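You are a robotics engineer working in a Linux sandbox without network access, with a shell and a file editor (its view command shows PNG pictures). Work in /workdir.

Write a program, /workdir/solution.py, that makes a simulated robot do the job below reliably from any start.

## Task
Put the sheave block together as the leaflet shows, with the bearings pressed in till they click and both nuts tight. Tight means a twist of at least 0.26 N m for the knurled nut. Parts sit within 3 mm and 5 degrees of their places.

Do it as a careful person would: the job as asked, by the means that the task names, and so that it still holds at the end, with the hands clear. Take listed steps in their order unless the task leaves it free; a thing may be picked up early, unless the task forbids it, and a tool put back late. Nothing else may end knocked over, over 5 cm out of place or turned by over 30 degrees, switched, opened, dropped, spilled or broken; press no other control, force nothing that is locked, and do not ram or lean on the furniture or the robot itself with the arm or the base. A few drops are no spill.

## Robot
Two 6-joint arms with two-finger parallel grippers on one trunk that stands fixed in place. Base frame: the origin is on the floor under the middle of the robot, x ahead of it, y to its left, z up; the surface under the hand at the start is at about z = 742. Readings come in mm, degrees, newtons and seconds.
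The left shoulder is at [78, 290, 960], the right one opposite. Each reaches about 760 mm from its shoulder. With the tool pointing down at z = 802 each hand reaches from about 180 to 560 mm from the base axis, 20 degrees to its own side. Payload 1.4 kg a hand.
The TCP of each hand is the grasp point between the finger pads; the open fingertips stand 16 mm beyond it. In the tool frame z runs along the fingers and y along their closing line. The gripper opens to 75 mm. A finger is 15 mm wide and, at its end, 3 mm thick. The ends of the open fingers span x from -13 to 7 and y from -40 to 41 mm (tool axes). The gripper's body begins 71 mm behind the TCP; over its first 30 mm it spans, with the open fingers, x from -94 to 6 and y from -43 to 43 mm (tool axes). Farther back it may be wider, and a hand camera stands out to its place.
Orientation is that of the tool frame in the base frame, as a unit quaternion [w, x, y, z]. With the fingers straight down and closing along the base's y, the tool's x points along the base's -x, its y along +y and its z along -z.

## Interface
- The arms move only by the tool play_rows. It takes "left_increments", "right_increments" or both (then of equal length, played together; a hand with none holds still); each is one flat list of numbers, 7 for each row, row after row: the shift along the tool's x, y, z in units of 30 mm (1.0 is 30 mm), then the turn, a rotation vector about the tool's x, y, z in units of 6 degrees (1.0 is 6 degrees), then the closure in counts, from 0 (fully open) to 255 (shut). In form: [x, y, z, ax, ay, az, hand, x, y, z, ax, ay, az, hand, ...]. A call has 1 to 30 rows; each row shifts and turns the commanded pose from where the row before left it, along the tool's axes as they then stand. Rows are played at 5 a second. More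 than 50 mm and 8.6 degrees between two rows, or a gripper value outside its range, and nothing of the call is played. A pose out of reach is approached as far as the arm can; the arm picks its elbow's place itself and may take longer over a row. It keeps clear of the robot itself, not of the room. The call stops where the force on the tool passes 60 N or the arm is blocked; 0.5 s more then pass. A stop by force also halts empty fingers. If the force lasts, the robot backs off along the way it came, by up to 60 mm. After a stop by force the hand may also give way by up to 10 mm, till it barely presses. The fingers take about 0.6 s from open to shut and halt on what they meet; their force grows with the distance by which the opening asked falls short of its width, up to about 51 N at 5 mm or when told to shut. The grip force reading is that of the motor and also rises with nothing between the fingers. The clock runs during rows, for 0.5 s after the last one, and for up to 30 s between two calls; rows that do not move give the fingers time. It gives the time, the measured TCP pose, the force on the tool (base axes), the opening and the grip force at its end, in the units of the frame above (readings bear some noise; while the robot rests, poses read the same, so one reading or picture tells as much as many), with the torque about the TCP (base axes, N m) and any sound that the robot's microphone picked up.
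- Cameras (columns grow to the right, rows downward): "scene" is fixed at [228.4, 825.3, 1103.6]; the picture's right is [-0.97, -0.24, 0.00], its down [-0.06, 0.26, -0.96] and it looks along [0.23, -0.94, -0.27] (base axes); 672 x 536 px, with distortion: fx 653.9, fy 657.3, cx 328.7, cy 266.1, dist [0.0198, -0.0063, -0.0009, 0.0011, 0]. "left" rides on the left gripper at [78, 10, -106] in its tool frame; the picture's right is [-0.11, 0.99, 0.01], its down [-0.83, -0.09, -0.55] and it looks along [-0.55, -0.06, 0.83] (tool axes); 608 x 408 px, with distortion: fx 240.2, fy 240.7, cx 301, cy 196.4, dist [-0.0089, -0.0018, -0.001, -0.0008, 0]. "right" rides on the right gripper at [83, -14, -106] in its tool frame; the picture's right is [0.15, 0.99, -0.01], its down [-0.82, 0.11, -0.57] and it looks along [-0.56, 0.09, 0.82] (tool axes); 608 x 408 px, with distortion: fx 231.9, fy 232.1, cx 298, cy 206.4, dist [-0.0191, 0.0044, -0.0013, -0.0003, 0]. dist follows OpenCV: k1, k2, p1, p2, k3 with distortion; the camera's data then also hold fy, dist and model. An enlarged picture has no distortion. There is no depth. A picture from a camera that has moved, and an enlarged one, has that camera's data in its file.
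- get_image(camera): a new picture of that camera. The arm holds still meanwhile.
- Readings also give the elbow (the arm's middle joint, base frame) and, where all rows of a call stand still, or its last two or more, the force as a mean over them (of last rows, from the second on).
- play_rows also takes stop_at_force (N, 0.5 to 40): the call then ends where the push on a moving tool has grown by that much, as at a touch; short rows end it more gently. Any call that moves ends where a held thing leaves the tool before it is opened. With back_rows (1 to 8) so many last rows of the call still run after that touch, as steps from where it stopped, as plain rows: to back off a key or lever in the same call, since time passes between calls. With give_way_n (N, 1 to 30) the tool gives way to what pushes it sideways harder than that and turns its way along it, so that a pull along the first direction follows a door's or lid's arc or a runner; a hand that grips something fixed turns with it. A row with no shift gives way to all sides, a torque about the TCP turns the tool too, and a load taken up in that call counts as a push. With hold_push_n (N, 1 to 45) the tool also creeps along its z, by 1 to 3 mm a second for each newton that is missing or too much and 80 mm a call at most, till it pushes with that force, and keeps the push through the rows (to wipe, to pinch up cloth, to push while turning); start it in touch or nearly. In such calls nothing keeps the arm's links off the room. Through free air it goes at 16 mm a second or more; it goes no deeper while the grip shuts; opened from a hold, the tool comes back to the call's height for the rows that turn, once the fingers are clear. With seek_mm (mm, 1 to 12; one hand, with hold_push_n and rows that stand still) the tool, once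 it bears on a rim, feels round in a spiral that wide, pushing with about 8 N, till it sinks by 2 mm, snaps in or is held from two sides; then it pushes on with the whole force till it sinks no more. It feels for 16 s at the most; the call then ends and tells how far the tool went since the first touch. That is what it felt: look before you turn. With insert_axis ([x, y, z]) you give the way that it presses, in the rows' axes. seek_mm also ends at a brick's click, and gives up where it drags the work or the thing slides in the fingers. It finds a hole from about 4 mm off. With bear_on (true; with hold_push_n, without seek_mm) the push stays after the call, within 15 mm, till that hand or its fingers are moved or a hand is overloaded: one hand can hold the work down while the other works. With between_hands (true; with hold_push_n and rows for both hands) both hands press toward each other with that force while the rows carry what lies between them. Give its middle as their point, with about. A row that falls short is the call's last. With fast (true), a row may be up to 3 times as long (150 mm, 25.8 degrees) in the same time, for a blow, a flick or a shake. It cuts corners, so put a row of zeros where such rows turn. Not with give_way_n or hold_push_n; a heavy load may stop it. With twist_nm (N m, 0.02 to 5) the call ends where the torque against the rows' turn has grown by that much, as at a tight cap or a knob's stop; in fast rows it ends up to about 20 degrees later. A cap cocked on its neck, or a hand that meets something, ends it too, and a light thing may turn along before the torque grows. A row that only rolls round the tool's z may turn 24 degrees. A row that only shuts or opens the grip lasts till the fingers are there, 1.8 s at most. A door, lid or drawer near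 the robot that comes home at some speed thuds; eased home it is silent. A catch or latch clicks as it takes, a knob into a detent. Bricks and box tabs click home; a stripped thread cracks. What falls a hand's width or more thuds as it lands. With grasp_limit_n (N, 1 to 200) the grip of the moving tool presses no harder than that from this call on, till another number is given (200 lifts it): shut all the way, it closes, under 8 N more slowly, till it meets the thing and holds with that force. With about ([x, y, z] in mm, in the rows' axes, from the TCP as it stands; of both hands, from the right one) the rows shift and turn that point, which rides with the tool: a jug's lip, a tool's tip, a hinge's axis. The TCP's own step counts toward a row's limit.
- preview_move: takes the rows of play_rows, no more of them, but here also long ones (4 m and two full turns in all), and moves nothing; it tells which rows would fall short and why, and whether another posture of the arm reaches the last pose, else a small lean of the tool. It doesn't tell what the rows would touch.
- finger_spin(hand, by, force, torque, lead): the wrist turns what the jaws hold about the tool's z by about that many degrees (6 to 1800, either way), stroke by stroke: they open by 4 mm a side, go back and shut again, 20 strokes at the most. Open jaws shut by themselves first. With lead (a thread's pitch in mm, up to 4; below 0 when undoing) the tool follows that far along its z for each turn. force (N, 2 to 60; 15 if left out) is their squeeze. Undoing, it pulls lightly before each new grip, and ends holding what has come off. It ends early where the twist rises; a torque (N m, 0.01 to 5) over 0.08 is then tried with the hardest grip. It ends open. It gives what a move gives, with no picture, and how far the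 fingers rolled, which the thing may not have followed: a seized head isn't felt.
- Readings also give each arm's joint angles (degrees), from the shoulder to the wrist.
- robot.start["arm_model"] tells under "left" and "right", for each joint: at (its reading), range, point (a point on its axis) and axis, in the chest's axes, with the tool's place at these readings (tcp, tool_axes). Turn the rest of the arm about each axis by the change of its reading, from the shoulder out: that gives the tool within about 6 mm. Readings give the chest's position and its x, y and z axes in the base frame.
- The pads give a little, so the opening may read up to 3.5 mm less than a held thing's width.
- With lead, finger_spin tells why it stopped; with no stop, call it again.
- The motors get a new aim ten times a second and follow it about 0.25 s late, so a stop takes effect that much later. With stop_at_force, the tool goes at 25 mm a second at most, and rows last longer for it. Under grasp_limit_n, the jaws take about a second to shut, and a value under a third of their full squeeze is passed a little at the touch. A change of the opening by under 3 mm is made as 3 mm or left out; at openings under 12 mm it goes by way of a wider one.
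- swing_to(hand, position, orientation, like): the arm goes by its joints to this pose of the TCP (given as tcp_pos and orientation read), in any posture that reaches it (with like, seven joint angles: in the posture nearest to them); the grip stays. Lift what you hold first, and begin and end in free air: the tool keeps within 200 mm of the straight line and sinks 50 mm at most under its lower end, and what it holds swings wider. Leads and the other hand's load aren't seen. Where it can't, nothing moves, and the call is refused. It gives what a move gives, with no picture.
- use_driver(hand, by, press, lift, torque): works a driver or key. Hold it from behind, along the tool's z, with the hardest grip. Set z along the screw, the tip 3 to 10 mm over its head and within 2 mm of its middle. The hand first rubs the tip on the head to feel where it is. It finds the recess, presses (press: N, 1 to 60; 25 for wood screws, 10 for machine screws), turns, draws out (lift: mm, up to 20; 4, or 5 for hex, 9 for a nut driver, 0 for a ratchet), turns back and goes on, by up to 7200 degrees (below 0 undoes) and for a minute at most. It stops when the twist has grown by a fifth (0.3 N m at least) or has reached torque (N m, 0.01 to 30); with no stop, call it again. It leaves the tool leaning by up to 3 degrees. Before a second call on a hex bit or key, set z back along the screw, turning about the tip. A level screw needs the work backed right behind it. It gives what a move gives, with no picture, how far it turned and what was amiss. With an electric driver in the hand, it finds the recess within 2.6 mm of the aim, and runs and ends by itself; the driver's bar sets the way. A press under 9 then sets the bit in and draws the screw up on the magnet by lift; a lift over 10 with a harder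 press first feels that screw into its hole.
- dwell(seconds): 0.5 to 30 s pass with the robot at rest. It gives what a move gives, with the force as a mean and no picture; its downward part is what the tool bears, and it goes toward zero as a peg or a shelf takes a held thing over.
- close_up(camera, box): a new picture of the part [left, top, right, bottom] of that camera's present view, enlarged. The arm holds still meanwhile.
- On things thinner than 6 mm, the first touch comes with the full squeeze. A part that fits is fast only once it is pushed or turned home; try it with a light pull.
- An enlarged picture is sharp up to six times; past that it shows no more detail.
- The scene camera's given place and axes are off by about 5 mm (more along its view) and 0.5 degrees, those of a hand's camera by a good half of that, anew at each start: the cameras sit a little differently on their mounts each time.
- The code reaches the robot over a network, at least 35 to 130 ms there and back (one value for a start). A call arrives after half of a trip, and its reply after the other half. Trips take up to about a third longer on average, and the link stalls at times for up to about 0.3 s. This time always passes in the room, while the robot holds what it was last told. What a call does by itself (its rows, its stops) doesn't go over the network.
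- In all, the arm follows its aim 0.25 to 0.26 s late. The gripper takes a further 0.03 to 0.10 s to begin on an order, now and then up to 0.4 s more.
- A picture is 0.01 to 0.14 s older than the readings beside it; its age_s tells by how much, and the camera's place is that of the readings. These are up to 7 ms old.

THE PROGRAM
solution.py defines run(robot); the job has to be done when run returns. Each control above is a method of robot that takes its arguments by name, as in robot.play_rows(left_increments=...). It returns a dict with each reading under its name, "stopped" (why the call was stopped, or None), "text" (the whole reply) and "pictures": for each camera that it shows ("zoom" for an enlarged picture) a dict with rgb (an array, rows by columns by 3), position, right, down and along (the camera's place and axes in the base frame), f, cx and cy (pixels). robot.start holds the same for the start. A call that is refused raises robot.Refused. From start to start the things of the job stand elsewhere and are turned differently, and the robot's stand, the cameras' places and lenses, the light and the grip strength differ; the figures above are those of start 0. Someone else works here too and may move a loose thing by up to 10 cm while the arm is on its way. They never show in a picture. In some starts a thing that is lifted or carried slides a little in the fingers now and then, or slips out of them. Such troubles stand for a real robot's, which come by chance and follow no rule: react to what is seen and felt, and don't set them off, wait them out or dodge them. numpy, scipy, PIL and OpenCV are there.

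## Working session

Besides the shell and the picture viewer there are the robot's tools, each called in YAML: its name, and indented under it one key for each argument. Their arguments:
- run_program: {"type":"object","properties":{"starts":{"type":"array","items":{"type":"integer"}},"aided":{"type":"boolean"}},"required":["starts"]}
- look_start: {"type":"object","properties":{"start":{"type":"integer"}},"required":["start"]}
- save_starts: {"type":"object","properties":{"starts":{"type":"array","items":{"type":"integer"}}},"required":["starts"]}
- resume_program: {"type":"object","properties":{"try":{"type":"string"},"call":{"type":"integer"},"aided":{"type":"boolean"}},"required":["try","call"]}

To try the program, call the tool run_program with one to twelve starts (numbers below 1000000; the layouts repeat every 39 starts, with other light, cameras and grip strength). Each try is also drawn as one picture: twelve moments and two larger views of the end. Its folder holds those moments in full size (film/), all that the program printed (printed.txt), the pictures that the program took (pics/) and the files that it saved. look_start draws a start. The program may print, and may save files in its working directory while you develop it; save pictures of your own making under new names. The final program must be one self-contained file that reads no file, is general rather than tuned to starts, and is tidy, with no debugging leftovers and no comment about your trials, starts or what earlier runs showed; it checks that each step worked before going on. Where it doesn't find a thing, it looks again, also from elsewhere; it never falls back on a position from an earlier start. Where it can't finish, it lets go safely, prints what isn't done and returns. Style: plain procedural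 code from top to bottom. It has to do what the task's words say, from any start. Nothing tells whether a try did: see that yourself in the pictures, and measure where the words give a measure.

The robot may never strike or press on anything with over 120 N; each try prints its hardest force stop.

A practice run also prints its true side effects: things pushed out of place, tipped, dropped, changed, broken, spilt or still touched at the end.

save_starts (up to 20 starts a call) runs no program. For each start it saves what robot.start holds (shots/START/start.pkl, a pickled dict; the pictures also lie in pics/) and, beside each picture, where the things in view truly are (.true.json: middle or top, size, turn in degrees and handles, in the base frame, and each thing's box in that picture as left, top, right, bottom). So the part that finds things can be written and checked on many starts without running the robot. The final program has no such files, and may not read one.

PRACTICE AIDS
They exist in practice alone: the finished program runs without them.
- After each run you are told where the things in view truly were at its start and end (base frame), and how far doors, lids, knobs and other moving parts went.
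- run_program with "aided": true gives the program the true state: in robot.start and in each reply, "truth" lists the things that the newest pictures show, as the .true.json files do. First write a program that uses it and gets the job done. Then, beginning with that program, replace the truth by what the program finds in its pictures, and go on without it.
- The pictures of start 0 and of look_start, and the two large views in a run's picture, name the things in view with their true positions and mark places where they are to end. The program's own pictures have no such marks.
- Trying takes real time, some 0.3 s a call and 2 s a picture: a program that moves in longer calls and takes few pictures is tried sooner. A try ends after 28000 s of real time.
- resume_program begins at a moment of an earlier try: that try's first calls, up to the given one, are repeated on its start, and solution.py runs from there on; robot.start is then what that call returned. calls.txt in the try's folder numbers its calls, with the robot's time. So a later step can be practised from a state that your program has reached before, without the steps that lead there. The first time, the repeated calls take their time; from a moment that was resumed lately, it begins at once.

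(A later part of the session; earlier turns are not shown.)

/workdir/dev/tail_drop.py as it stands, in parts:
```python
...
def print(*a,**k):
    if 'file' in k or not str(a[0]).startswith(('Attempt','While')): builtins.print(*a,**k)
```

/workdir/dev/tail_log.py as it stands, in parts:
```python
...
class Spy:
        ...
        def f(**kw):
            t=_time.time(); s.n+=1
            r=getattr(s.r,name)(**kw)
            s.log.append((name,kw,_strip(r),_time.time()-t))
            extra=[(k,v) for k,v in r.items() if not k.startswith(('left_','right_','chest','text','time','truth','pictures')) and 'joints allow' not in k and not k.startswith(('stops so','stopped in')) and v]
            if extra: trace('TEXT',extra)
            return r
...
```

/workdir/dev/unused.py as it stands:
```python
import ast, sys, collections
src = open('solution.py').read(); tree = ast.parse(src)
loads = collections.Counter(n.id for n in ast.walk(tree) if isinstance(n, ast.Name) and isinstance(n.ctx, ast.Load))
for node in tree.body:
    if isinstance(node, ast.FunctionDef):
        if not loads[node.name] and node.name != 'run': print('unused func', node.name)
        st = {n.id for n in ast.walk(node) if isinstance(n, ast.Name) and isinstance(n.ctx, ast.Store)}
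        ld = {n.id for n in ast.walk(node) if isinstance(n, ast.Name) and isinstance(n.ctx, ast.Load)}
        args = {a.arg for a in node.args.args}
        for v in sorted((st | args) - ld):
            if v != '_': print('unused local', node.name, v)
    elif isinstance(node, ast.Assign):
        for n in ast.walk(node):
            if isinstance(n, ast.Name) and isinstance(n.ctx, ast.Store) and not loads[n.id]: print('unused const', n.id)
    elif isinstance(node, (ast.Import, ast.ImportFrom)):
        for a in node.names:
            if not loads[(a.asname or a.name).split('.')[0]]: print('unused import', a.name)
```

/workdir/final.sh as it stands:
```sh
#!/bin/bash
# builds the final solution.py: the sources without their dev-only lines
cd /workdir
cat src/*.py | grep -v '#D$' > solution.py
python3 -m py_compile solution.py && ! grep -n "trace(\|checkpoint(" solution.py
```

```bash
cd /workdir; cat src/50_plan.py; ./final.sh; awk 'length>120' solution.py; python3 dev/unused.py; wc -l solution.py; grep -n "trace\|#D\|checkpoint" solution.py
```

```text
# ---------------------------------------------------------------- choosing how to hold a part
def obstacles(job, place, but):
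    """Points on all that stands near this place, but for one thing."""
    points = np.vstack([job["clutter"]] + [outline_of(thing) for thing in job["things"] if thing is not but])
    return points[np.linalg.norm(points[:, :2] - place[:2], axis=1) < 260]


def clearance(job, arm, tool, gaps, points):
    """The hand's distance from these points, while the opening goes from one gap to the other."""
    x, y, z = apply(invert(tool), points).T
    levels, backs, thicks = np.array(FINGER[::-1]).T
    eye = arm["mount"][:3, 3]
    outside = np.array([
        [np.maximum(0.75 * (np.interp(z, levels, backs) - x), x - FINGER_FRONT),
         np.maximum(gaps[0] / 2 - abs(y), abs(y) - gaps[1] / 2 - np.interp(z, levels, thicks)),
         np.maximum(z - levels[-1], levels[0] - z)],
        [abs(x + 44) - 54, abs(y) - 47, abs(z + 95) - 38],
        [np.hypot(x + 44, y) - 80, -99 + 0 * y, abs(z + 180) - 55],
        [abs(x - eye[0] / 2) - eye[0] / 2, abs(y - eye[1]) - 12, abs(z - eye[2] + 10) - 15],
        [np.sqrt((x - eye[0] - 6) ** 2 + (y - eye[1]) ** 2 + (z - eye[2] + 10) ** 2) - 25,
         -99 + 0 * y, -99 + 0 * y]])
    distances = np.linalg.norm(np.maximum(outside, 0), axis=1) + np.minimum(outside.max(axis=1), 0)
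    return distances.min(initial=apply(tool, eye)[2] - 25 - job["table"])


def hidden(arm, tool, points):
    """Whether any of these points stands between the hand's camera and its pinch."""
    eye = arm["mount"][:3, 3]
    sight, local = unit(PINCH - eye), apply(invert(tool), points) - eye
    between = (local @ sight > 0) & (local @ sight < np.linalg.norm(PINCH - eye) - 15)
    return np.any(between & (np.linalg.norm(np.cross(local, sight), axis=1) < 9))


def opening_for(thing):
    return min(GRIPS[thing["kind"]][0] + 12, FULL_GAP - 2)


def grip_pose(thing, pose, heading, tilt, along=0.0):
    return hand_pose(apply(pose, [along, 0, GRIPS[thing["kind"]][1]]), heading, tilt)


def grip_cost(job, arm, thing, tool, points, fine, limit):
    """How awkward it is to hold the thing with the tool at this pose; past `limit` it counts as endless.

    Fine work needs a well bent elbow, and room to come straight down.
    """
    foot, heading = apply(tool, PINCH) - GRIPS[thing["kind"]][1] * UP, hand_angles(tool)[0]
    above = shifted(tool, (job["table"] + CARRY_HEIGHT - foot[2]) * UP)
    bend = elbow_at(arm, above if fine else tool) / DEG - (35 if fine else 20)
    cost = 0.5 * abs(heading - bearing_from(arm, foot)) + 3 * np.exp(-bend / 13)
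    cost += sum(3 * np.exp(-abs(heading - failed) / (25 * DEG)) for failed in thing.get("failed", []))
    if bend < 0 or cost > limit:
        return np.inf
    above = within_reach(arm, above)
    room = min(joint_room(arm, tool), joint_room(arm, above))
    cost += 3 * np.exp(-room / (5 * DEG))
    if room < 0 or cost > limit:
        return np.inf
    gaps = max(GRIPS[thing["kind"]][0], 14), opening_for(thing)
    free = min(clearance(job, arm, at, gaps, points) for at in (tool, above))
    return cost + 10 * np.exp(-free / 3) + 4 * (not fine and hidden(arm, tool, points)) if free > 1 else np.inf


def best_heading(job, arm, thing, pose, tilt, along, points, fine):
    """The cost of the best way to hold the thing at this pose with this tilt, and its heading."""
    bearing, best = bearing_from(arm, pose[:3, 3]), (np.inf, 0.0)
    headings = bearing + np.arange(-100, 101, 10) * DEG
    if thing["kind"] == "cover":
        headings = wrap(yaw_of(pose) + np.array([0, np.pi]))
    for heading in headings[np.argsort(abs(headings - bearing))]:
        cost = grip_cost(job, arm, thing, grip_pose(thing, pose, heading, tilt, along), points, fine, best[0])
        if cost < best[0]:
            best = cost, heading
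    return best


def plan_carry(job, thing, goal):
    """The cheapest way to take the thing from where it is to the goal with one hand."""
    here, there = (obstacles(job, pose[:3, 3], thing) for pose in (thing["pose"], goal))
    best = {"cost": np.inf}
    for arm, tilt, along in product(job["arms"], TILTS, (0, -15, 15, -27, 27)):
        cost = ((tilt - TILTS[0]) / (16 * DEG)) ** 2 + abs(along) / 15
        if cost < best["cost"] and (thing["kind"] == "cover" or not along):
            take = best_heading(job, arm, thing, thing["pose"], tilt, along, here, False)
            put = best_heading(job, arm, thing, goal, tilt, along, there, True) if take[0] < 99 else take
            if cost + take[0] + put[0] < best["cost"]:
                best = {"cost": cost + take[0] + put[0], "arm": arm, "tilt": tilt,
                        "along": along, "take": take[1], "put": put[1], "thing": thing}
    return best


def plan_step(job, kind, posts, seat):
    """Which part goes on which post next, so that the other post is left an easy part too."""
    things = [thing for thing in job["things"] if thing["kind"] == kind]
    if not things:
        job["stale"] = True
        raise Trouble(f"no loose {kind} is to be seen")
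    plans = [dict(plan_carry(job, thing, job["plate"]["pose"] @ make_pose((post[0], 0, seat))),
                  thing=thing, post=post) for thing in things for post in posts]

    def both(plan):
        rest = [min(other["cost"], 20) for other in plans
                if other["thing"] is not plan["thing"] and other["post"] != plan["post"]]
        return 1.1 * min(plan["cost"], 20) + min(rest, default=0)

    return min(plans, key=both)


def free_spots(job, thing):
    """Poses on the table, where parts have stood, that have room for this one."""
    return [make_pose(spot) for spot in job["spots"]
            if np.linalg.norm((obstacles(job, spot, thing) - spot)[:, :2], axis=1).min(initial=99)
            > GRIPS[thing["kind"]][0] / 2 + 8]


def plan_relay(job, thing, goal):
    """The best way to a free spot from which the thing can be taken on to its goal."""
    best = {"cost": np.inf}
    for pose in free_spots(job, thing):
        if np.linalg.norm(pose[:3, 3] - thing["pose"][:3, 3]) > 20:
            onward = plan_carry(job, dict(thing, pose=pose), goal)["cost"]
            plan = plan_carry(job, thing, pose) if onward < best["cost"] else best
            if plan["cost"] + onward < best["cost"]:
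                best = dict(plan, cost=plan["cost"] + onward, spot=pose)
    return best


def plan_spot(job, arm, thing, tilt):
    """The cost of the easiest free spot for a round part that is held with this tilt, and its pose there."""
    best = np.inf, None
    for pose in free_spots(job, thing):
        cost, heading = best_heading(job, arm, thing, pose, tilt, 0, obstacles(job, pose[:3, 3], thing), False)
        if cost < best[0]:
            best = cost, make_pose(pose[:3, 3], turn("z", heading))
    return best


def plan_put_back(job, arm):
    """Where to set down the held part: on a free spot of the table, or else at its old place."""
    cost, pose = plan_spot(job, arm, arm["held"], hand_angles(invert(arm["hold"]))[1])
    return pose if cost < np.inf and arm["held"]["kind"] != "cover" else arm["source"]


def plan_stroke(job, nut):
    """The arm, the tilt and the headings of a long stroke that turns this nut, with a well bent elbow."""
    points, best = obstacles(job, nut["pose"][:3, 3], nut), {"worth": -np.inf}
    for arm, (rank, tilt) in product(job["arms"], enumerate(TILTS)):
        stroke = []
        for heading in bearing_from(arm, nut["pose"][:3, 3]) + np.arange(88, -89, -8) * DEG:
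            tool = grip_pose(nut, nut["pose"], heading, tilt)
            free = (min(joint_room(arm, tool), joint_room(arm, shifted(tool, 30 * UP))) > 3 * DEG
                    and clearance(job, arm, tool, (GRIPS["nut"][0], NUT_OPENING), points) > 2)
            stroke = stroke + [(heading, elbow_at(arm, tool) / DEG)] if free else []
            for count in range(7, len(stroke) + 1):
                headings, elbows = zip(*stroke[-count:])
                worth = count - 0.4 * rank - 0.8 * max(45 - min(elbows), 0)
                if worth > best["worth"]:
                    best = {"worth": worth, "arm": arm, "tilt": tilt, "headings": headings}
    if "arm" not in best:
        raise Trouble("no hand can turn the nut")
    return best["arm"], best["tilt"], best["headings"]


unused const _
2063 solution.py
```

```bash
cd /workdir; cp solution.py dev/final_v3.py; rm -rf dev/src_v3; cp -r src dev/src_v3; du -sh runs; df -h /workdir | tail -1
```

```text
16G	runs
/dev/vda        252G   18G   64G  22% /
```

run_program:
  starts: [1009,1010,1011,1012,1013,1014,1015,1016]

```text
start 1009: the program ran to its end; ended at 1580 s after 1355 calls; force stops 0; side effects: none; picture: runs/049_start1009/film.png
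truly, at the start (base frame, mm): pulley wall plate middle [487.0, -116.0, 775.0], turned -88.0 degrees; cover plate middle [388.0, -38.0, 753.0], turned -101.0 degrees; steel pillar middle [368.0, 107.0, 761.0], turned -171.0 degrees; brass spacer middle [314.0, 117.0, 744.0], turned -157.0 degrees; brass spacer middle [487.0, -317.0, 744.0], turned -22.0 degrees; pulley sheave middle [298.0, -369.0, 748.0], turned -21.0 degrees; keeper roller middle [552.0, -77.0, 761.0], turned -65.0 degrees; thick washer middle [439.0, 217.0, 756.0], turned -69.0 degrees; brass spacer middle [308.0, -41.0, 744.0], turned 125.0 degrees; brass spacer middle [490.0, 88.0, 744.0], turned 80.0 degrees; pulley sheave middle [483.0, -455.0, 748.0], turned 127.0 degrees; keeper roller middle [313.0, 161.0, 761.0], turned -34.0 degrees; thick washer middle [461.0, 159.0, 756.0], turned -61.0 degrees; flanged bearing middle [417.0, -417.0, 747.0], turned -101.0 degrees; knurled nut middle [438.0, -263.0, 746.0], turned -94.0 degrees; flanged bearing middle [301.0, 211.0, 747.0], turned -95.0 degrees
truly, at the end (base frame, mm): pulley wall plate middle [483.0, -115.0, 775.0], turned -89.0 degrees; cover plate middle [483.0, -114.0, 792.0], turned -90.0 degrees; steel pillar middle [483.0, -115.0, 767.0], turned 158.0 degrees; brass spacer middle [483.0, -169.0, 785.0], turned 120.0 degrees; brass spacer middle [482.0, -61.0, 750.0], turned 9.0 degrees; pulley sheave middle [483.0, -169.0, 764.0], turned 102.0 degrees; keeper roller middle [482.0, -21.0, 767.0], turned -56.0 degrees; thick washer middle [482.0, -61.0, 795.0], turned -78.0 degrees; brass spacer middle [484.0, -169.0, 750.0], turned 96.0 degrees; brass spacer middle [482.0, -61.0, 785.0], turned 74.0 degrees; pulley sheave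 middle [483.0, -61.0, 764.0], turned -154.0 degrees; keeper roller middle [483.0, -209.0, 767.0], turned -85.0 degrees; thick washer middle [483.0, -169.0, 795.0], turned -86.0 degrees; knurled nut middle [482.0, -61.0, 804.0], turned -70.0 degrees; flanged bearing middle [483.0, -61.0, 772.0], turned -139.0 degrees; knurled nut middle [483.0, -169.0, 804.0], turned 45.0 degrees
The sheave block is together: both bearings clicked and both nuts are tight.

start 1010: the program ran to its end; ended at 1917 s after 1607 calls; force stops 0; side effects: none; picture: runs/049_start1010/film.png
truly, at the start (base frame, mm): pulley wall plate middle [502.0, 40.0, 783.0], turned -122.0 degrees; cover plate middle [357.0, 15.0, 761.0], turned 82.0 degrees; steel pillar middle [520.0, 429.0, 770.0], turned 179.0 degrees; brass spacer middle [300.0, 4.0, 752.0], turned -163.0 degrees; brass spacer middle [384.0, 192.0, 752.0], turned 31.0 degrees; pulley sheave middle [423.0, -106.0, 756.0], turned -16.0 degrees; keeper roller middle [295.0, 210.0, 769.0], turned 101.0 degrees; thick washer middle [509.0, 301.0, 765.0], turned -88.0 degrees; brass spacer middle [428.0, 98.0, 752.0], turned -17.0 degrees; brass spacer middle [379.0, -314.0, 752.0], turned -99.0 degrees; pulley sheave middle [393.0, -197.0, 756.0], turned 132.0 degrees; keeper roller middle [431.0, 156.0, 769.0], turned 137.0 degrees; thick washer middle [512.0, 244.0, 765.0], turned -66.0 degrees; flanged bearing middle [313.0, -120.0, 755.0], turned 119.0 degrees; knurled nut middle [418.0, 392.0, 754.0], turned -169.0 degrees; flanged bearing middle [509.0, -198.0, 755.0], turned 163.0 degrees
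truly, at the end (base frame, mm): pulley wall plate middle [501.0, 41.0, 783.0], turned -121.0 degrees; cover plate middle [502.0, 40.0, 800.0], turned 59.0 degrees; steel pillar middle [502.0, 40.0, 776.0], turned 130.0 degrees; brass spacer middle [473.0, -6.0, 793.0], turned 170.0 degrees; brass spacer middle [529.0, 87.0, 758.0], turned 26.0 degrees; pulley sheave middle [530.0, 87.0, 772.0], turned 41.0 degrees; keeper roller middle [453.0, -40.0, 775.0], turned 59.0 degrees; thick washer middle [473.0, -6.0, 804.0], turned -126.0 degrees; brass spacer middle [530.0, 86.0, 793.0], turned -45.0 degrees; brass spacer middle [473.0, -6.0, 758.0], turned -77.0 degrees; pulley sheave middle [474.0, -5.0, 772.0], turned 149.0 degrees; keeper roller middle [551.0, 121.0, 775.0], turned 139.0 degrees; thick washer middle [529.0, 86.0, 804.0], turned -87.0 degrees; flanged bearing middle [530.0, 87.0, 780.0], turned 165.0 degrees; knurled nut middle [474.0, -6.0, 813.0], turned 126.0 degrees; knurled nut middle [529.0, 87.0, 813.0], turned -77.0 degrees
Attempt 1 at a spacer failed: the spacer is not where it was.
The sheave block is together: both bearings clicked and both nuts are tight.

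start 1011: the program ran to its end; ended at 1977 s after 1601 calls; force stops 0; side effects: none; picture: runs/049_start1011/film.png
truly, at the start (base frame, mm): pulley wall plate middle [469.0, -15.0, 783.0], turned -94.0 degrees; cover plate middle [375.0, 55.0, 760.0], turned -91.0 degrees; steel pillar middle [370.0, 235.0, 769.0], turned -32.0 degrees; brass spacer middle [327.0, 251.0, 751.0], turned -63.0 degrees; brass spacer middle [390.0, 317.0, 751.0], turned -93.0 degrees; pulley sheave middle [429.0, -182.0, 755.0], turned -120.0 degrees; keeper roller middle [300.0, 118.0, 769.0], turned -97.0 degrees; thick washer middle [478.0, 315.0, 764.0], turned 104.0 degrees; brass spacer middle [279.0, 179.0, 751.0], turned -167.0 degrees; brass spacer middle [293.0, 74.0, 751.0], turned 168.0 degrees; pulley sheave middle [328.0, -330.0, 755.0], turned 72.0 degrees; keeper roller middle [317.0, 197.0, 769.0], turned -166.0 degrees; thick washer middle [472.0, 254.0, 764.0], turned 107.0 degrees; flanged bearing middle [261.0, -349.0, 754.0], turned -154.0 degrees; knurled nut middle [465.0, -271.0, 753.0], turned -43.0 degrees; flanged bearing middle [282.0, -150.0, 754.0], turned -78.0 degrees
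truly, at the end (base frame, mm): pulley wall plate middle [468.0, -15.0, 783.0], turned -95.0 degrees; cover plate middle [469.0, -15.0, 800.0], turned -95.0 degrees; steel pillar middle [468.0, -14.0, 775.0], turned -104.0 degrees; brass spacer middle [472.0, 39.0, 793.0], turned -73.0 degrees; pulley sheave middle [473.0, 39.0, 771.0], turned -89.0 degrees; keeper roller middle [461.0, -109.0, 775.0], turned -141.0 degrees; thick washer middle [473.0, 39.0, 803.0], turned 90.0 degrees; brass spacer middle [464.0, -69.0, 793.0], turned 167.0 degrees; brass spacer middle [464.0, -68.0, 757.0], turned 151.0 degrees; pulley sheave middle [464.0, -69.0, 771.0], turned 98.0 degrees; keeper roller middle [476.0, 79.0, 775.0], turned -150.0 degrees; thick washer middle [464.0, -69.0, 803.0], turned 91.0 degrees; flanged bearing middle [464.0, -69.0, 780.0], turned -19.0 degrees; knurled nut middle [464.0, -69.0, 812.0], turned -17.0 degrees; flanged bearing middle [473.0, 39.0, 780.0], turned -46.0 degrees; knurled nut middle [473.0, 39.0, 812.0], turned -95.0 degrees
Attempt 1 at a pillar failed: the left arm stopped: stopped in row 8 (left hand): the held thing left the tool; the commanded pose is now the measured one.
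Attempt 2 at a pillar failed: the pillar is not where it was.
The sheave block is together: both bearings clicked and both nuts are tight.

start 1012: the program ran to its end; ended at 1893 s after 1828 calls; force stops 0; side effects: none; picture: runs/049_start1012/film.png
truly, at the start (base frame, mm): pulley wall plate middle [453.0, -71.0, 778.0], turned -95.0 degrees; cover plate middle [359.0, -64.0, 755.0], turned 81.0 degrees; steel pillar middle [368.0, 347.0, 764.0], turned 166.0 degrees; brass spacer middle [338.0, -250.0, 746.0], turned 19.0 degrees; brass spacer middle [279.0, -236.0, 746.0], turned -26.0 degrees; pulley sheave middle [425.0, 108.0, 750.0], turned -133.0 degrees; keeper roller middle [365.0, 113.0, 764.0], turned 73.0 degrees; thick washer middle [493.0, 290.0, 759.0], turned 106.0 degrees; brass spacer middle [447.0, -287.0, 746.0], turned -81.0 degrees; brass spacer middle [278.0, 200.0, 746.0], turned 133.0 degrees; pulley sheave middle [269.0, -176.0, 750.0], turned -161.0 degrees; keeper roller middle [546.0, 252.0, 772.0], turned 74.0 degrees; thick washer middle [485.0, 234.0, 759.0], turned -93.0 degrees; flanged bearing middle [259.0, -37.0, 749.0], turned 7.0 degrees; knurled nut middle [463.0, -375.0, 748.0], turned -176.0 degrees; flanged bearing middle [310.0, 141.0, 749.0], turned 111.0 degrees
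truly, at the end (base frame, mm): pulley wall plate middle [450.0, -71.0, 778.0], turned -96.0 degrees; cover plate middle [450.0, -70.0, 795.0], turned 84.0 degrees; brass spacer middle [444.0, -124.0, 787.0], turned -60.0 degrees; pulley sheave middle [444.0, -124.0, 766.0], turned -120.0 degrees; keeper roller middle [439.0, -164.0, 770.0], turned 44.0 degrees; thick washer middle [444.0, -124.0, 798.0], turned 82.0 degrees; pulley sheave middle [456.0, -17.0, 766.0], turned -152.0 degrees; keeper roller middle [461.0, 23.0, 770.0], turned 53.0 degrees; thick washer middle [456.0, -17.0, 798.0], turned -105.0 degrees; flanged bearing middle [444.0, -124.0, 774.0], turned -43.0 degrees; flanged bearing middle [456.0, -17.0, 774.0], turned 91.0 degrees; knurled nut middle [456.0, -17.0, 807.0], turned 8.0 degrees; leaflet middle [432.0, 725.0, 874.0], turned 86.0 degrees
The sheave block is together: both bearings clicked and both nuts are tight.

start 1013: the program ran to its end; ended at 1570 s after 1243 calls; force stops 0; side effects: none; picture: runs/049_start1013/film.png
truly, at the start (base frame, mm): pulley wall plate middle [559.0, -13.0, 775.0], turned -97.0 degrees; cover plate middle [455.0, -3.0, 753.0], turned 94.0 degrees; steel pillar middle [450.0, 213.0, 761.0], turned -106.0 degrees; brass spacer middle [554.0, 198.0, 744.0], turned 76.0 degrees; brass spacer middle [464.0, -169.0, 744.0], turned -86.0 degrees; pulley sheave middle [624.0, -165.0, 748.0], turned -73.0 degrees; keeper roller middle [557.0, 296.0, 769.0], turned 129.0 degrees; thick washer middle [542.0, 354.0, 756.0], turned -82.0 degrees; brass spacer middle [466.0, -226.0, 744.0], turned 165.0 degrees; brass spacer middle [625.0, 193.0, 744.0], turned 89.0 degrees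; pulley sheave middle [654.0, -330.0, 748.0], turned -56.0 degrees; keeper roller middle [404.0, 139.0, 761.0], turned -89.0 degrees; thick washer middle [518.0, 303.0, 756.0], turned 98.0 degrees; flanged bearing middle [654.0, -27.0, 747.0], turned 151.0 degrees; knurled nut middle [654.0, 120.0, 746.0], turned -53.0 degrees; flanged bearing middle [526.0, -216.0, 747.0], turned -129.0 degrees
truly, at the end (base frame, mm): pulley wall plate middle [567.0, -25.0, 775.0], turned -98.0 degrees; cover plate middle [566.0, -25.0, 792.0], turned 82.0 degrees; steel pillar middle [567.0, -25.0, 767.0], turned -126.0 degrees; brass spacer middle [574.0, 29.0, 750.0], turned 70.0 degrees; brass spacer middle [559.0, -78.0, 785.0], turned -62.0 degrees; pulley sheave middle [559.0, -78.0, 764.0], turned -38.0 degrees; keeper roller middle [580.0, 68.0, 767.0], turned 104.0 degrees; thick washer middle [575.0, 29.0, 796.0], turned -116.0 degrees; brass spacer middle [575.0, 28.0, 785.0], turned 72.0 degrees; pulley sheave middle [575.0, 29.0, 764.0], turned 0.0 degrees; keeper roller middle [553.0, -118.0, 767.0], turned -131.0 degrees; thick washer middle [559.0, -78.0, 796.0], turned 59.0 degrees; flanged bearing middle [575.0, 29.0, 772.0], turned 150.0 degrees; knurled nut middle [559.0, -78.0, 804.0], turned -65.0 degrees; knurled nut middle [574.0, 29.0, 804.0], turned 38.0 degrees; leaflet middle [474.0, 718.0, 871.0], turned 86.0 degrees
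The sheave block is together: both bearings clicked and both nuts are tight.

start 1014: the program ran to its end; ended at 1640 s after 1460 calls; force stops 0; side effects: none; picture: runs/049_start1014/film.png
truly, at the start (base frame, mm): pulley wall plate middle [467.0, -6.0, 778.0], turned -85.0 degrees; cover plate middle [352.0, -48.0, 756.0], turned -97.0 degrees; steel pillar middle [366.0, 241.0, 765.0], turned -61.0 degrees; brass spacer middle [543.0, 3.0, 747.0], turned 37.0 degrees; brass spacer middle [378.0, 120.0, 747.0], turned -159.0 degrees; pulley sheave middle [282.0, -273.0, 751.0], turned 160.0 degrees; keeper roller middle [299.0, 81.0, 764.0], turned -18.0 degrees; thick washer middle [515.0, 295.0, 759.0], turned -133.0 degrees; brass spacer middle [405.0, -195.0, 747.0], turned 60.0 degrees; brass spacer middle [389.0, 190.0, 747.0], turned -15.0 degrees; pulley sheave middle [499.0, -243.0, 751.0], turned 178.0 degrees; keeper roller middle [441.0, 140.0, 764.0], turned 18.0 degrees; thick washer middle [500.0, 233.0, 759.0], turned -120.0 degrees; flanged bearing middle [370.0, -381.0, 750.0], turned 72.0 degrees; knurled nut middle [516.0, -169.0, 749.0], turned 35.0 degrees; flanged bearing middle [449.0, -333.0, 750.0], turned 56.0 degrees
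truly, at the end (base frame, mm): pulley wall plate middle [465.0, -3.0, 778.0], turned -86.0 degrees; cover plate middle [465.0, -3.0, 795.0], turned -85.0 degrees; steel pillar middle [465.0, -3.0, 771.0], turned -88.0 degrees; brass spacer middle [461.0, 51.0, 788.0], turned 35.0 degrees; brass spacer middle [469.0, -57.0, 753.0], turned 177.0 degrees; pulley sheave middle [461.0, 51.0, 767.0], turned -56.0 degrees; keeper roller middle [472.0, -97.0, 770.0], turned -50.0 degrees; thick washer middle [469.0, -57.0, 799.0], turned -154.0 degrees; brass spacer middle [461.0, 51.0, 753.0], turned -29.0 degrees; pulley sheave middle [470.0, -57.0, 767.0], turned -129.0 degrees; keeper roller middle [457.0, 90.0, 770.0], turned 13.0 degrees; thick washer middle [461.0, 51.0, 799.0], turned -115.0 degrees; flanged bearing middle [470.0, -57.0, 775.0], turned 102.0 degrees; knurled nut middle [469.0, -57.0, 808.0], turned 46.0 degrees; knurled nut middle [461.0, 51.0, 808.0], turned 27.0 degrees; leaflet middle [529.0, 688.0, 875.0], turned 90.0 degrees
Attempt 1 at a spacer failed: the spacer is not where it was.
The sheave block is together: both bearings clicked and both nuts are tight.

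start 1015: the program ran to its end; ended at 1543 s after 1313 calls; force stops 0; side effects: none; picture: runs/049_start1015/film.png
truly, at the start (base frame, mm): pulley wall plate middle [471.0, 54.0, 768.0], turned -92.0 degrees; cover plate middle [383.0, -41.0, 745.0], turned -89.0 degrees; steel pillar middle [556.0, 23.0, 754.0], turned 23.0 degrees; brass spacer middle [518.0, -138.0, 736.0], turned 149.0 degrees; brass spacer middle [410.0, -246.0, 736.0], turned -10.0 degrees; pulley sheave middle [327.0, -182.0, 740.0], turned -86.0 degrees; keeper roller middle [471.0, 356.0, 762.0], turned -97.0 degrees; thick washer middle [476.0, 314.0, 749.0], turned 82.0 degrees; brass spacer middle [363.0, 218.0, 736.0], turned 138.0 degrees; brass spacer middle [365.0, -354.0, 736.0], turned 11.0 degrees; pulley sheave middle [435.0, -182.0, 740.0], turned -167.0 degrees; keeper roller middle [339.0, 118.0, 754.0], turned -83.0 degrees; thick washer middle [487.0, 262.0, 749.0], turned -118.0 degrees; flanged bearing middle [391.0, 285.0, 739.0], turned -177.0 degrees; knurled nut middle [495.0, -243.0, 738.0], turned -82.0 degrees; flanged bearing middle [321.0, 282.0, 739.0], turned -92.0 degrees
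truly, at the end (base frame, mm): pulley wall plate middle [472.0, 59.0, 768.0], turned -92.0 degrees; cover plate middle [472.0, 59.0, 785.0], turned -91.0 degrees; steel pillar middle [471.0, 59.0, 760.0], turned 22.0 degrees; brass spacer middle [473.0, 113.0, 777.0], turned 15.0 degrees; pulley sheave middle [473.0, 113.0, 756.0], turned -79.0 degrees; keeper roller middle [474.0, 152.0, 760.0], turned -125.0 degrees; thick washer middle [470.0, 5.0, 788.0], turned 55.0 degrees; brass spacer middle [474.0, 113.0, 742.0], turned 139.0 degrees; brass spacer middle [470.0, 5.0, 777.0], turned 60.0 degrees; pulley sheave middle [470.0, 5.0, 756.0], turned -127.0 degrees; keeper roller middle [469.0, -35.0, 760.0], turned -106.0 degrees; thick washer middle [473.0, 113.0, 788.0], turned -127.0 degrees; flanged bearing middle [470.0, 5.0, 764.0], turned 150.0 degrees; knurled nut middle [470.0, 5.0, 797.0], turned -52.0 degrees; knurled nut middle [473.0, 113.0, 797.0], turned -143.0 degrees; leaflet middle [448.0, 728.0, 864.0], turned 90.0 degrees
The sheave block is together: both bearings clicked and both nuts are tight.

start 1016: the program ran to its end; ended at 1539 s after 1346 calls; force stops 0; side effects: none; picture: runs/049_start1016/film.png
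truly, at the start (base frame, mm): pulley wall plate middle [453.0, 49.0, 783.0], turned -79.0 degrees; cover plate middle [316.0, 6.0, 761.0], turned 80.0 degrees; steel pillar middle [311.0, 236.0, 770.0], turned -112.0 degrees; brass spacer middle [458.0, -90.0, 752.0], turned -156.0 degrees; brass spacer middle [457.0, -344.0, 752.0], turned -19.0 degrees; pulley sheave middle [365.0, -166.0, 756.0], turned -112.0 degrees; keeper roller middle [358.0, 185.0, 769.0], turned 52.0 degrees; thick washer middle [463.0, 313.0, 765.0], turned 103.0 degrees; brass spacer middle [300.0, -307.0, 752.0], turned -151.0 degrees; brass spacer middle [265.0, -9.0, 752.0], turned 144.0 degrees; pulley sheave middle [433.0, -270.0, 756.0], turned 163.0 degrees; keeper roller middle [508.0, 350.0, 777.0], turned -131.0 degrees; thick washer middle [450.0, 255.0, 765.0], turned 91.0 degrees; flanged bearing middle [266.0, 123.0, 755.0], turned 12.0 degrees; knurled nut middle [369.0, 231.0, 754.0], turned -71.0 degrees; flanged bearing middle [467.0, -208.0, 755.0], turned 89.0 degrees
truly, at the end (base frame, mm): pulley wall plate middle [453.0, 49.0, 783.0], turned -79.0 degrees; cover plate middle [453.0, 48.0, 800.0], turned 100.0 degrees; steel pillar middle [453.0, 49.0, 776.0], turned -111.0 degrees; brass spacer middle [443.0, 102.0, 793.0], turned -95.0 degrees; pulley sheave middle [443.0, 102.0, 772.0], turned -104.0 degrees; keeper roller middle [469.0, -44.0, 775.0], turned 24.0 degrees; thick washer middle [442.0, 102.0, 804.0], turned 113.0 degrees; brass spacer middle [462.0, -4.0, 793.0], turned -165.0 degrees; brass spacer middle [443.0, 102.0, 758.0], turned -139.0 degrees; pulley sheave middle [463.0, -4.0, 772.0], turned -134.0 degrees; keeper roller middle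 [435.0, 142.0, 775.0], turned -161.0 degrees; thick washer middle [463.0, -4.0, 804.0], turned 113.0 degrees; flanged bearing middle [443.0, 102.0, 780.0], turned 52.0 degrees; knurled nut middle [443.0, 102.0, 813.0], turned -100.0 degrees; flanged bearing middle [463.0, -4.0, 780.0], turned 106.0 degrees; knurled nut middle [462.0, -4.0, 813.0], turned -77.0 degrees
Attempt 1 at a spacer failed: the spacer is not where it was.
The sheave block is together: both bearings clicked and both nuts are tight.
```

View /workdir/runs/049_start1012/film.png

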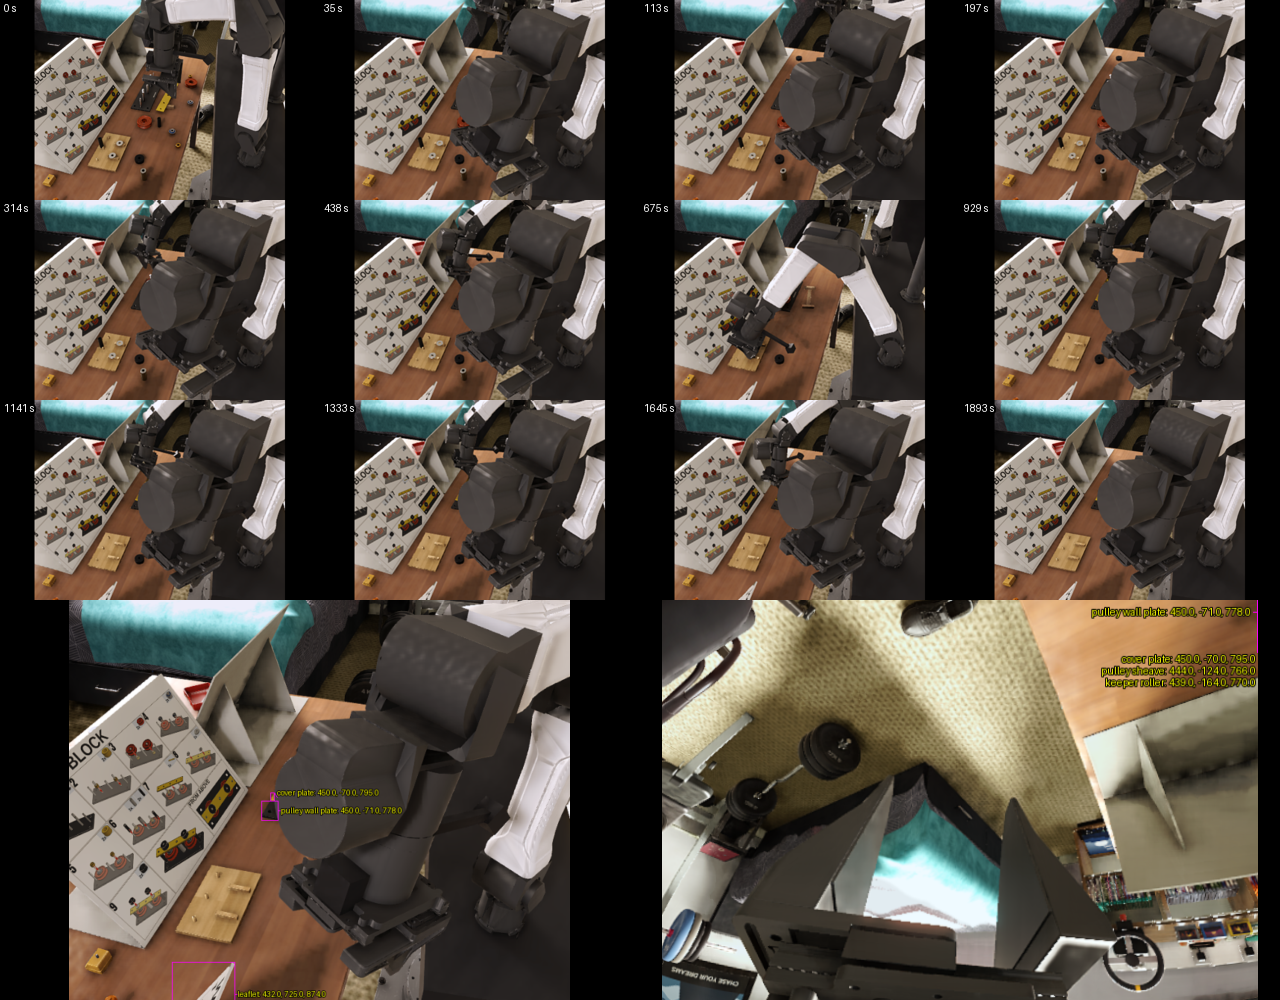

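```bash
cd /workdir; cat src/65_fasten.py; ls runs/049_start1012; sed -n '1500,1506p' runs/049_start1012/calls.txt | cut -c1-200
```

```text
# ---------------------------------------------------------------- pressing and screwing
def press_once(job, bearing):
    """Presses on a bearing's flange with the fingertips, which hold its hub, till it clicks."""
    plan = plan_carry(job, bearing, bearing["pose"])
    if plan["cost"] == np.inf:
        raise Trouble("no hand can press on the bearing")
    arm, snaps = plan["arm"], job["snaps"]

    def tips_at(height):
        tool = hand_pose(apply(job["plate"]["pose"] @ seat, height * UP), plan["put"], plan["tilt"])
        return tool @ make_pose(PINCH - FINGER_CORNER)

    seat, arm["grip"] = invert(job["plate"]["pose"]) @ bearing["pose"], 20
    travel(job, arm, raised(job, arm, tips_at(0)))
    must_see(job, arm, job["plate"])
    settle_at(job, arm, tips_at(24))
    peck(job, arm, tips_at(12), 8, 2)
    play(job, arm, [arm["aim"]] * 2, [0, 0], grasp_limit_n=25)
    rest, tips = arm["aim"], apply(tool_pose(arm), FINGER_CORNER)
    frame = turn("z", -arm["q"][0])  #D
    trace("press", arm["name"], plan["tilt"] / DEG, arm["gap"], frame @ (tips - bearing["pose"][:3, 3]))  #D
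    step = pushing(arm, tips, 2.0)
    sink = jacobian(arm, arm["q"], tips)[:3] @ step
    try:
        for counts in np.array_split(np.linspace(1, min(18, LONGEST_LEAD / np.linalg.norm(sink)), 16), 4):
            if job["snaps"] == snaps and 9 < arm["gap"] < 17:
                play(job, arm, [rest + count * step for count in counts])
                trace(" ", frame @ (apply(tool_pose(arm), FINGER_CORNER) - tips), frame @ job["reply"][arm["name"] + "_ft_force"])  #D
        if job["snaps"] == snaps and 9 < arm["gap"] < 17:
            axis = unit(sink) @ chain(arm, arm["aim"])[0][:3, :3]
            play(job, arm, [arm["aim"]] * 12, hold_push_n=45, insert_axis=axis.tolist())
            trace(" h", frame @ (apply(tool_pose(arm), FINGER_CORNER) - tips), frame @ job["reply"][arm["name"] + "_ft_force"])  #D
    except Trouble as trouble:
        print(f"While pressing a bearing in, {trouble}.")
    swing(job, arm, rest)
    let_go(job, arm, 32)


def press_home(job, bearing, snaps):
    for _ in range(4):
        if job["snaps"] == snaps:
            press_once(job, bearing)
    if job["snaps"] == snaps:
        raise Trouble("the bearing does not click")


def grips_nut(arm):
    return -4.5 < arm["gap"] - GRIPS["nut"][0] < 1.5


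def tighten(job, arm, newtons):
    """Twists the nut on in small steps, while bearing down so that the plate stays; gives the hardest twist."""
    shut(job, arm, 200)
    tool, twists, angle = tool_pose(arm), [0.0], 0.0
    axle, push = make_pose(apply(tool, PINCH)), pushing(arm, apply(tool, PINCH), newtons)
    play(job, arm, [arm["q"] + share * push for share in (0.3, 0.7, 1)])
    while grips_nut(arm) and twists[-1] < NUT_TWIST and sum(twist > SEATED_TWIST for twist in twists) < 6:
        if angle > FINE_STROKE and twists[-1] < SEATED_TWIST:
            break
        angle += min((NUT_TWIST + 0.1 - twists[-1]) * 1000 / JOINT_STIFFNESS[5], 2.3 * DEG)
        pose = axle @ make_pose(0, turn("z", -angle)) @ invert(axle) @ tool
        play(job, arm, [joints_for(arm, pose, arm["play"]) + push])
        twists.append(job["reply"][arm["name"] + "_moment"][2] * grips_nut(arm))
        trace("tight", twists[-1], job["reply"][arm["name"] + "_ft_force"], arm["gap"], hand_angles(tool_pose(arm))[0] / DEG)  #D
    play(job, arm, [arm["q"]] * 3, [0, 0, NUT_OPENING])
    return max(twists)


def turn_nut(job, arm, poses, squeeze):
    """One stroke with a light grip; it ends early if the nut holds it up."""
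    for _ in range(4):                      # a light grip closes slowly
        if not grips_nut(arm):
            shut(job, arm, squeeze)
    if grips_nut(arm):
        with suppress(Trouble):
            play(job, arm, lead(arm, poses)[0], twist_nm=0.018 * squeeze)
    trace("turn", job["reply"][arm["name"] + "_moment"][2], job["reply"][arm["name"] + "_ft_force"], arm["gap"])  #D
    play(job, arm, [arm["q"]] * 2, [0, NUT_OPENING])


def roll_to(job, arm, nut, heading, tilt):
    """Takes the open fingers round the nut, or over it if it is not between them."""
    if np.linalg.norm((apply(tool_pose(arm), PINCH) - nut["pose"][:3, 3])[:2]) > 7:
        return travel(job, arm, grip_pose(nut, nut["pose"], heading, tilt))
    gone = heading - hand_angles(tool_pose(arm))[0]
    headings = heading - np.sign(gone) * np.r_[np.arange(abs(gone), 4 * DEG, -18 * DEG), 3 * DEG, 0, 0]
    play(job, arm, lead(arm, [grip_pose(nut, nut["pose"], h, tilt) for h in headings])[0], fast=True)
    steady(job, arm)


def run_down(job, arm, nut, x, seat, tilt, headings):
    """Turns the nut with long, light strokes till it is near its seat."""
    heights, squeeze, per_turn = [height_on_post(job, arm, nut, x)], 7.0, 1 + 45 // len(headings)
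    for _ in range(14 * per_turn):
        trace("height", heights[-1], squeeze)  #D
        stalled = len(heights) > per_turn and heights[-1 - per_turn] - heights[-1] < 0.4
        if heights[-1] < seat + (3.5 if stalled else 1.9):
            return
        roll_to(job, arm, nut, headings[0], tilt)
        low = shifted(nut["pose"], (-4 if heights[-1] > seat + 6 else -1) * UP)
        turn_nut(job, arm, [grip_pose(nut, low, heading, tilt) for heading in headings], squeeze)
        squeeze = min(squeeze + 2 * bool(stalled), 22.0)
        heights.append(height_on_post(job, arm, nut, x))
    raise Trouble("the nut does not run down its thread")


def screw_down(job, nut, x, seat):
    """Runs the nut down its axle and tightens it."""
    on_plate = make_pose((x, 0, nut["pose"][2, 3] - job["plate"]["pose"][2, 3]))
    nut["pose"] = job["plate"]["pose"] @ make_pose((x, 0, seat))
    arm, tilt, headings = plan_stroke(job, nut)
    trace("stroke", arm["name"], tilt / DEG, len(headings))  #D
    nut["pose"], arm["grip"] = job["plate"]["pose"] @ on_plate, NUT_OPENING
    travel(job, arm, raised(job, arm, grip_pose(nut, nut["pose"], headings[0], tilt)))
    must_see(job, arm, job["plate"])
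    nut["pose"] = job["plate"]["pose"] @ on_plate
    move(job, arm, grip_pose(nut, nut["pose"], headings[0], tilt), step=10)
    run_down(job, arm, nut, x, seat, tilt, headings)
    start_yaw, twists = yaw_of(job["plate"]["pose"]), []
    for _ in range(48):
        # The twist is read best with the hand in line with the arm. Pads that slip are set on other ribs.
        in_line = bearing_from(arm, nut["pose"][:3, 3]) + FINE_STROKE / 2
        heading = min(max(in_line, headings[-1] + FINE_STROKE), headings[0]) - len(twists) % 4 * 5 * DEG
        roll_to(job, arm, nut, heading, tilt)
        plate_turn = abs(wrap(yaw_of(job["plate"]["pose"]) - start_yaw))
        twist = tighten(job, arm, 9 + min(plate_turn / DEG, 10))
        if height_on_post(job, arm, nut, x) < seat + 3 and twist > SEATED_TWIST:
            twists.append(twist)
            if max(twists) >= max(NUT_TWIST - 0.015 * (len(twists) - 1), LEAST_TWIST):
                return let_go(job, arm, NUT_OPENING)
        trace("height", nut["pose"][2, 3] - job["plate"]["pose"][2, 3], twist)  #D
    raise Trouble("the nut does not get tight")


calls.txt
film
film.png
pics
printed.txt
solution.py
1500 1618.0 s close_up
1501 1618.2 s close_up
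1502 1620.1 s play_rows
1503 1620.8 s swing_to
1504 1622.3 s play_rows
1505 1623.5 s play_rows
1506 1624.2 s play_rows
```

```bash
cd /workdir; python3 - <<'E'
import glob,cv2,numpy as np
fs=sorted(glob.glob('runs/049_start1012/pics/*.png'),key=lambda f:int(f.split('/')[-1].split('_')[0]))
print(len(fs))
ims=[]
for k in (-1,-30,-60,-90,-120,-150,-180,-210):
    im=cv2.resize(cv2.imread(fs[k]),(360,250)); cv2.putText(im,fs[k].split('/')[-1][:4],(3,15),0,.5,(0,0,255),1); ims.append(im)
cv2.imwrite('v/b.png',np.vstack([np.hstack(ims[:4]),np.hstack(ims[4:])]))
E
```

```text
398
```

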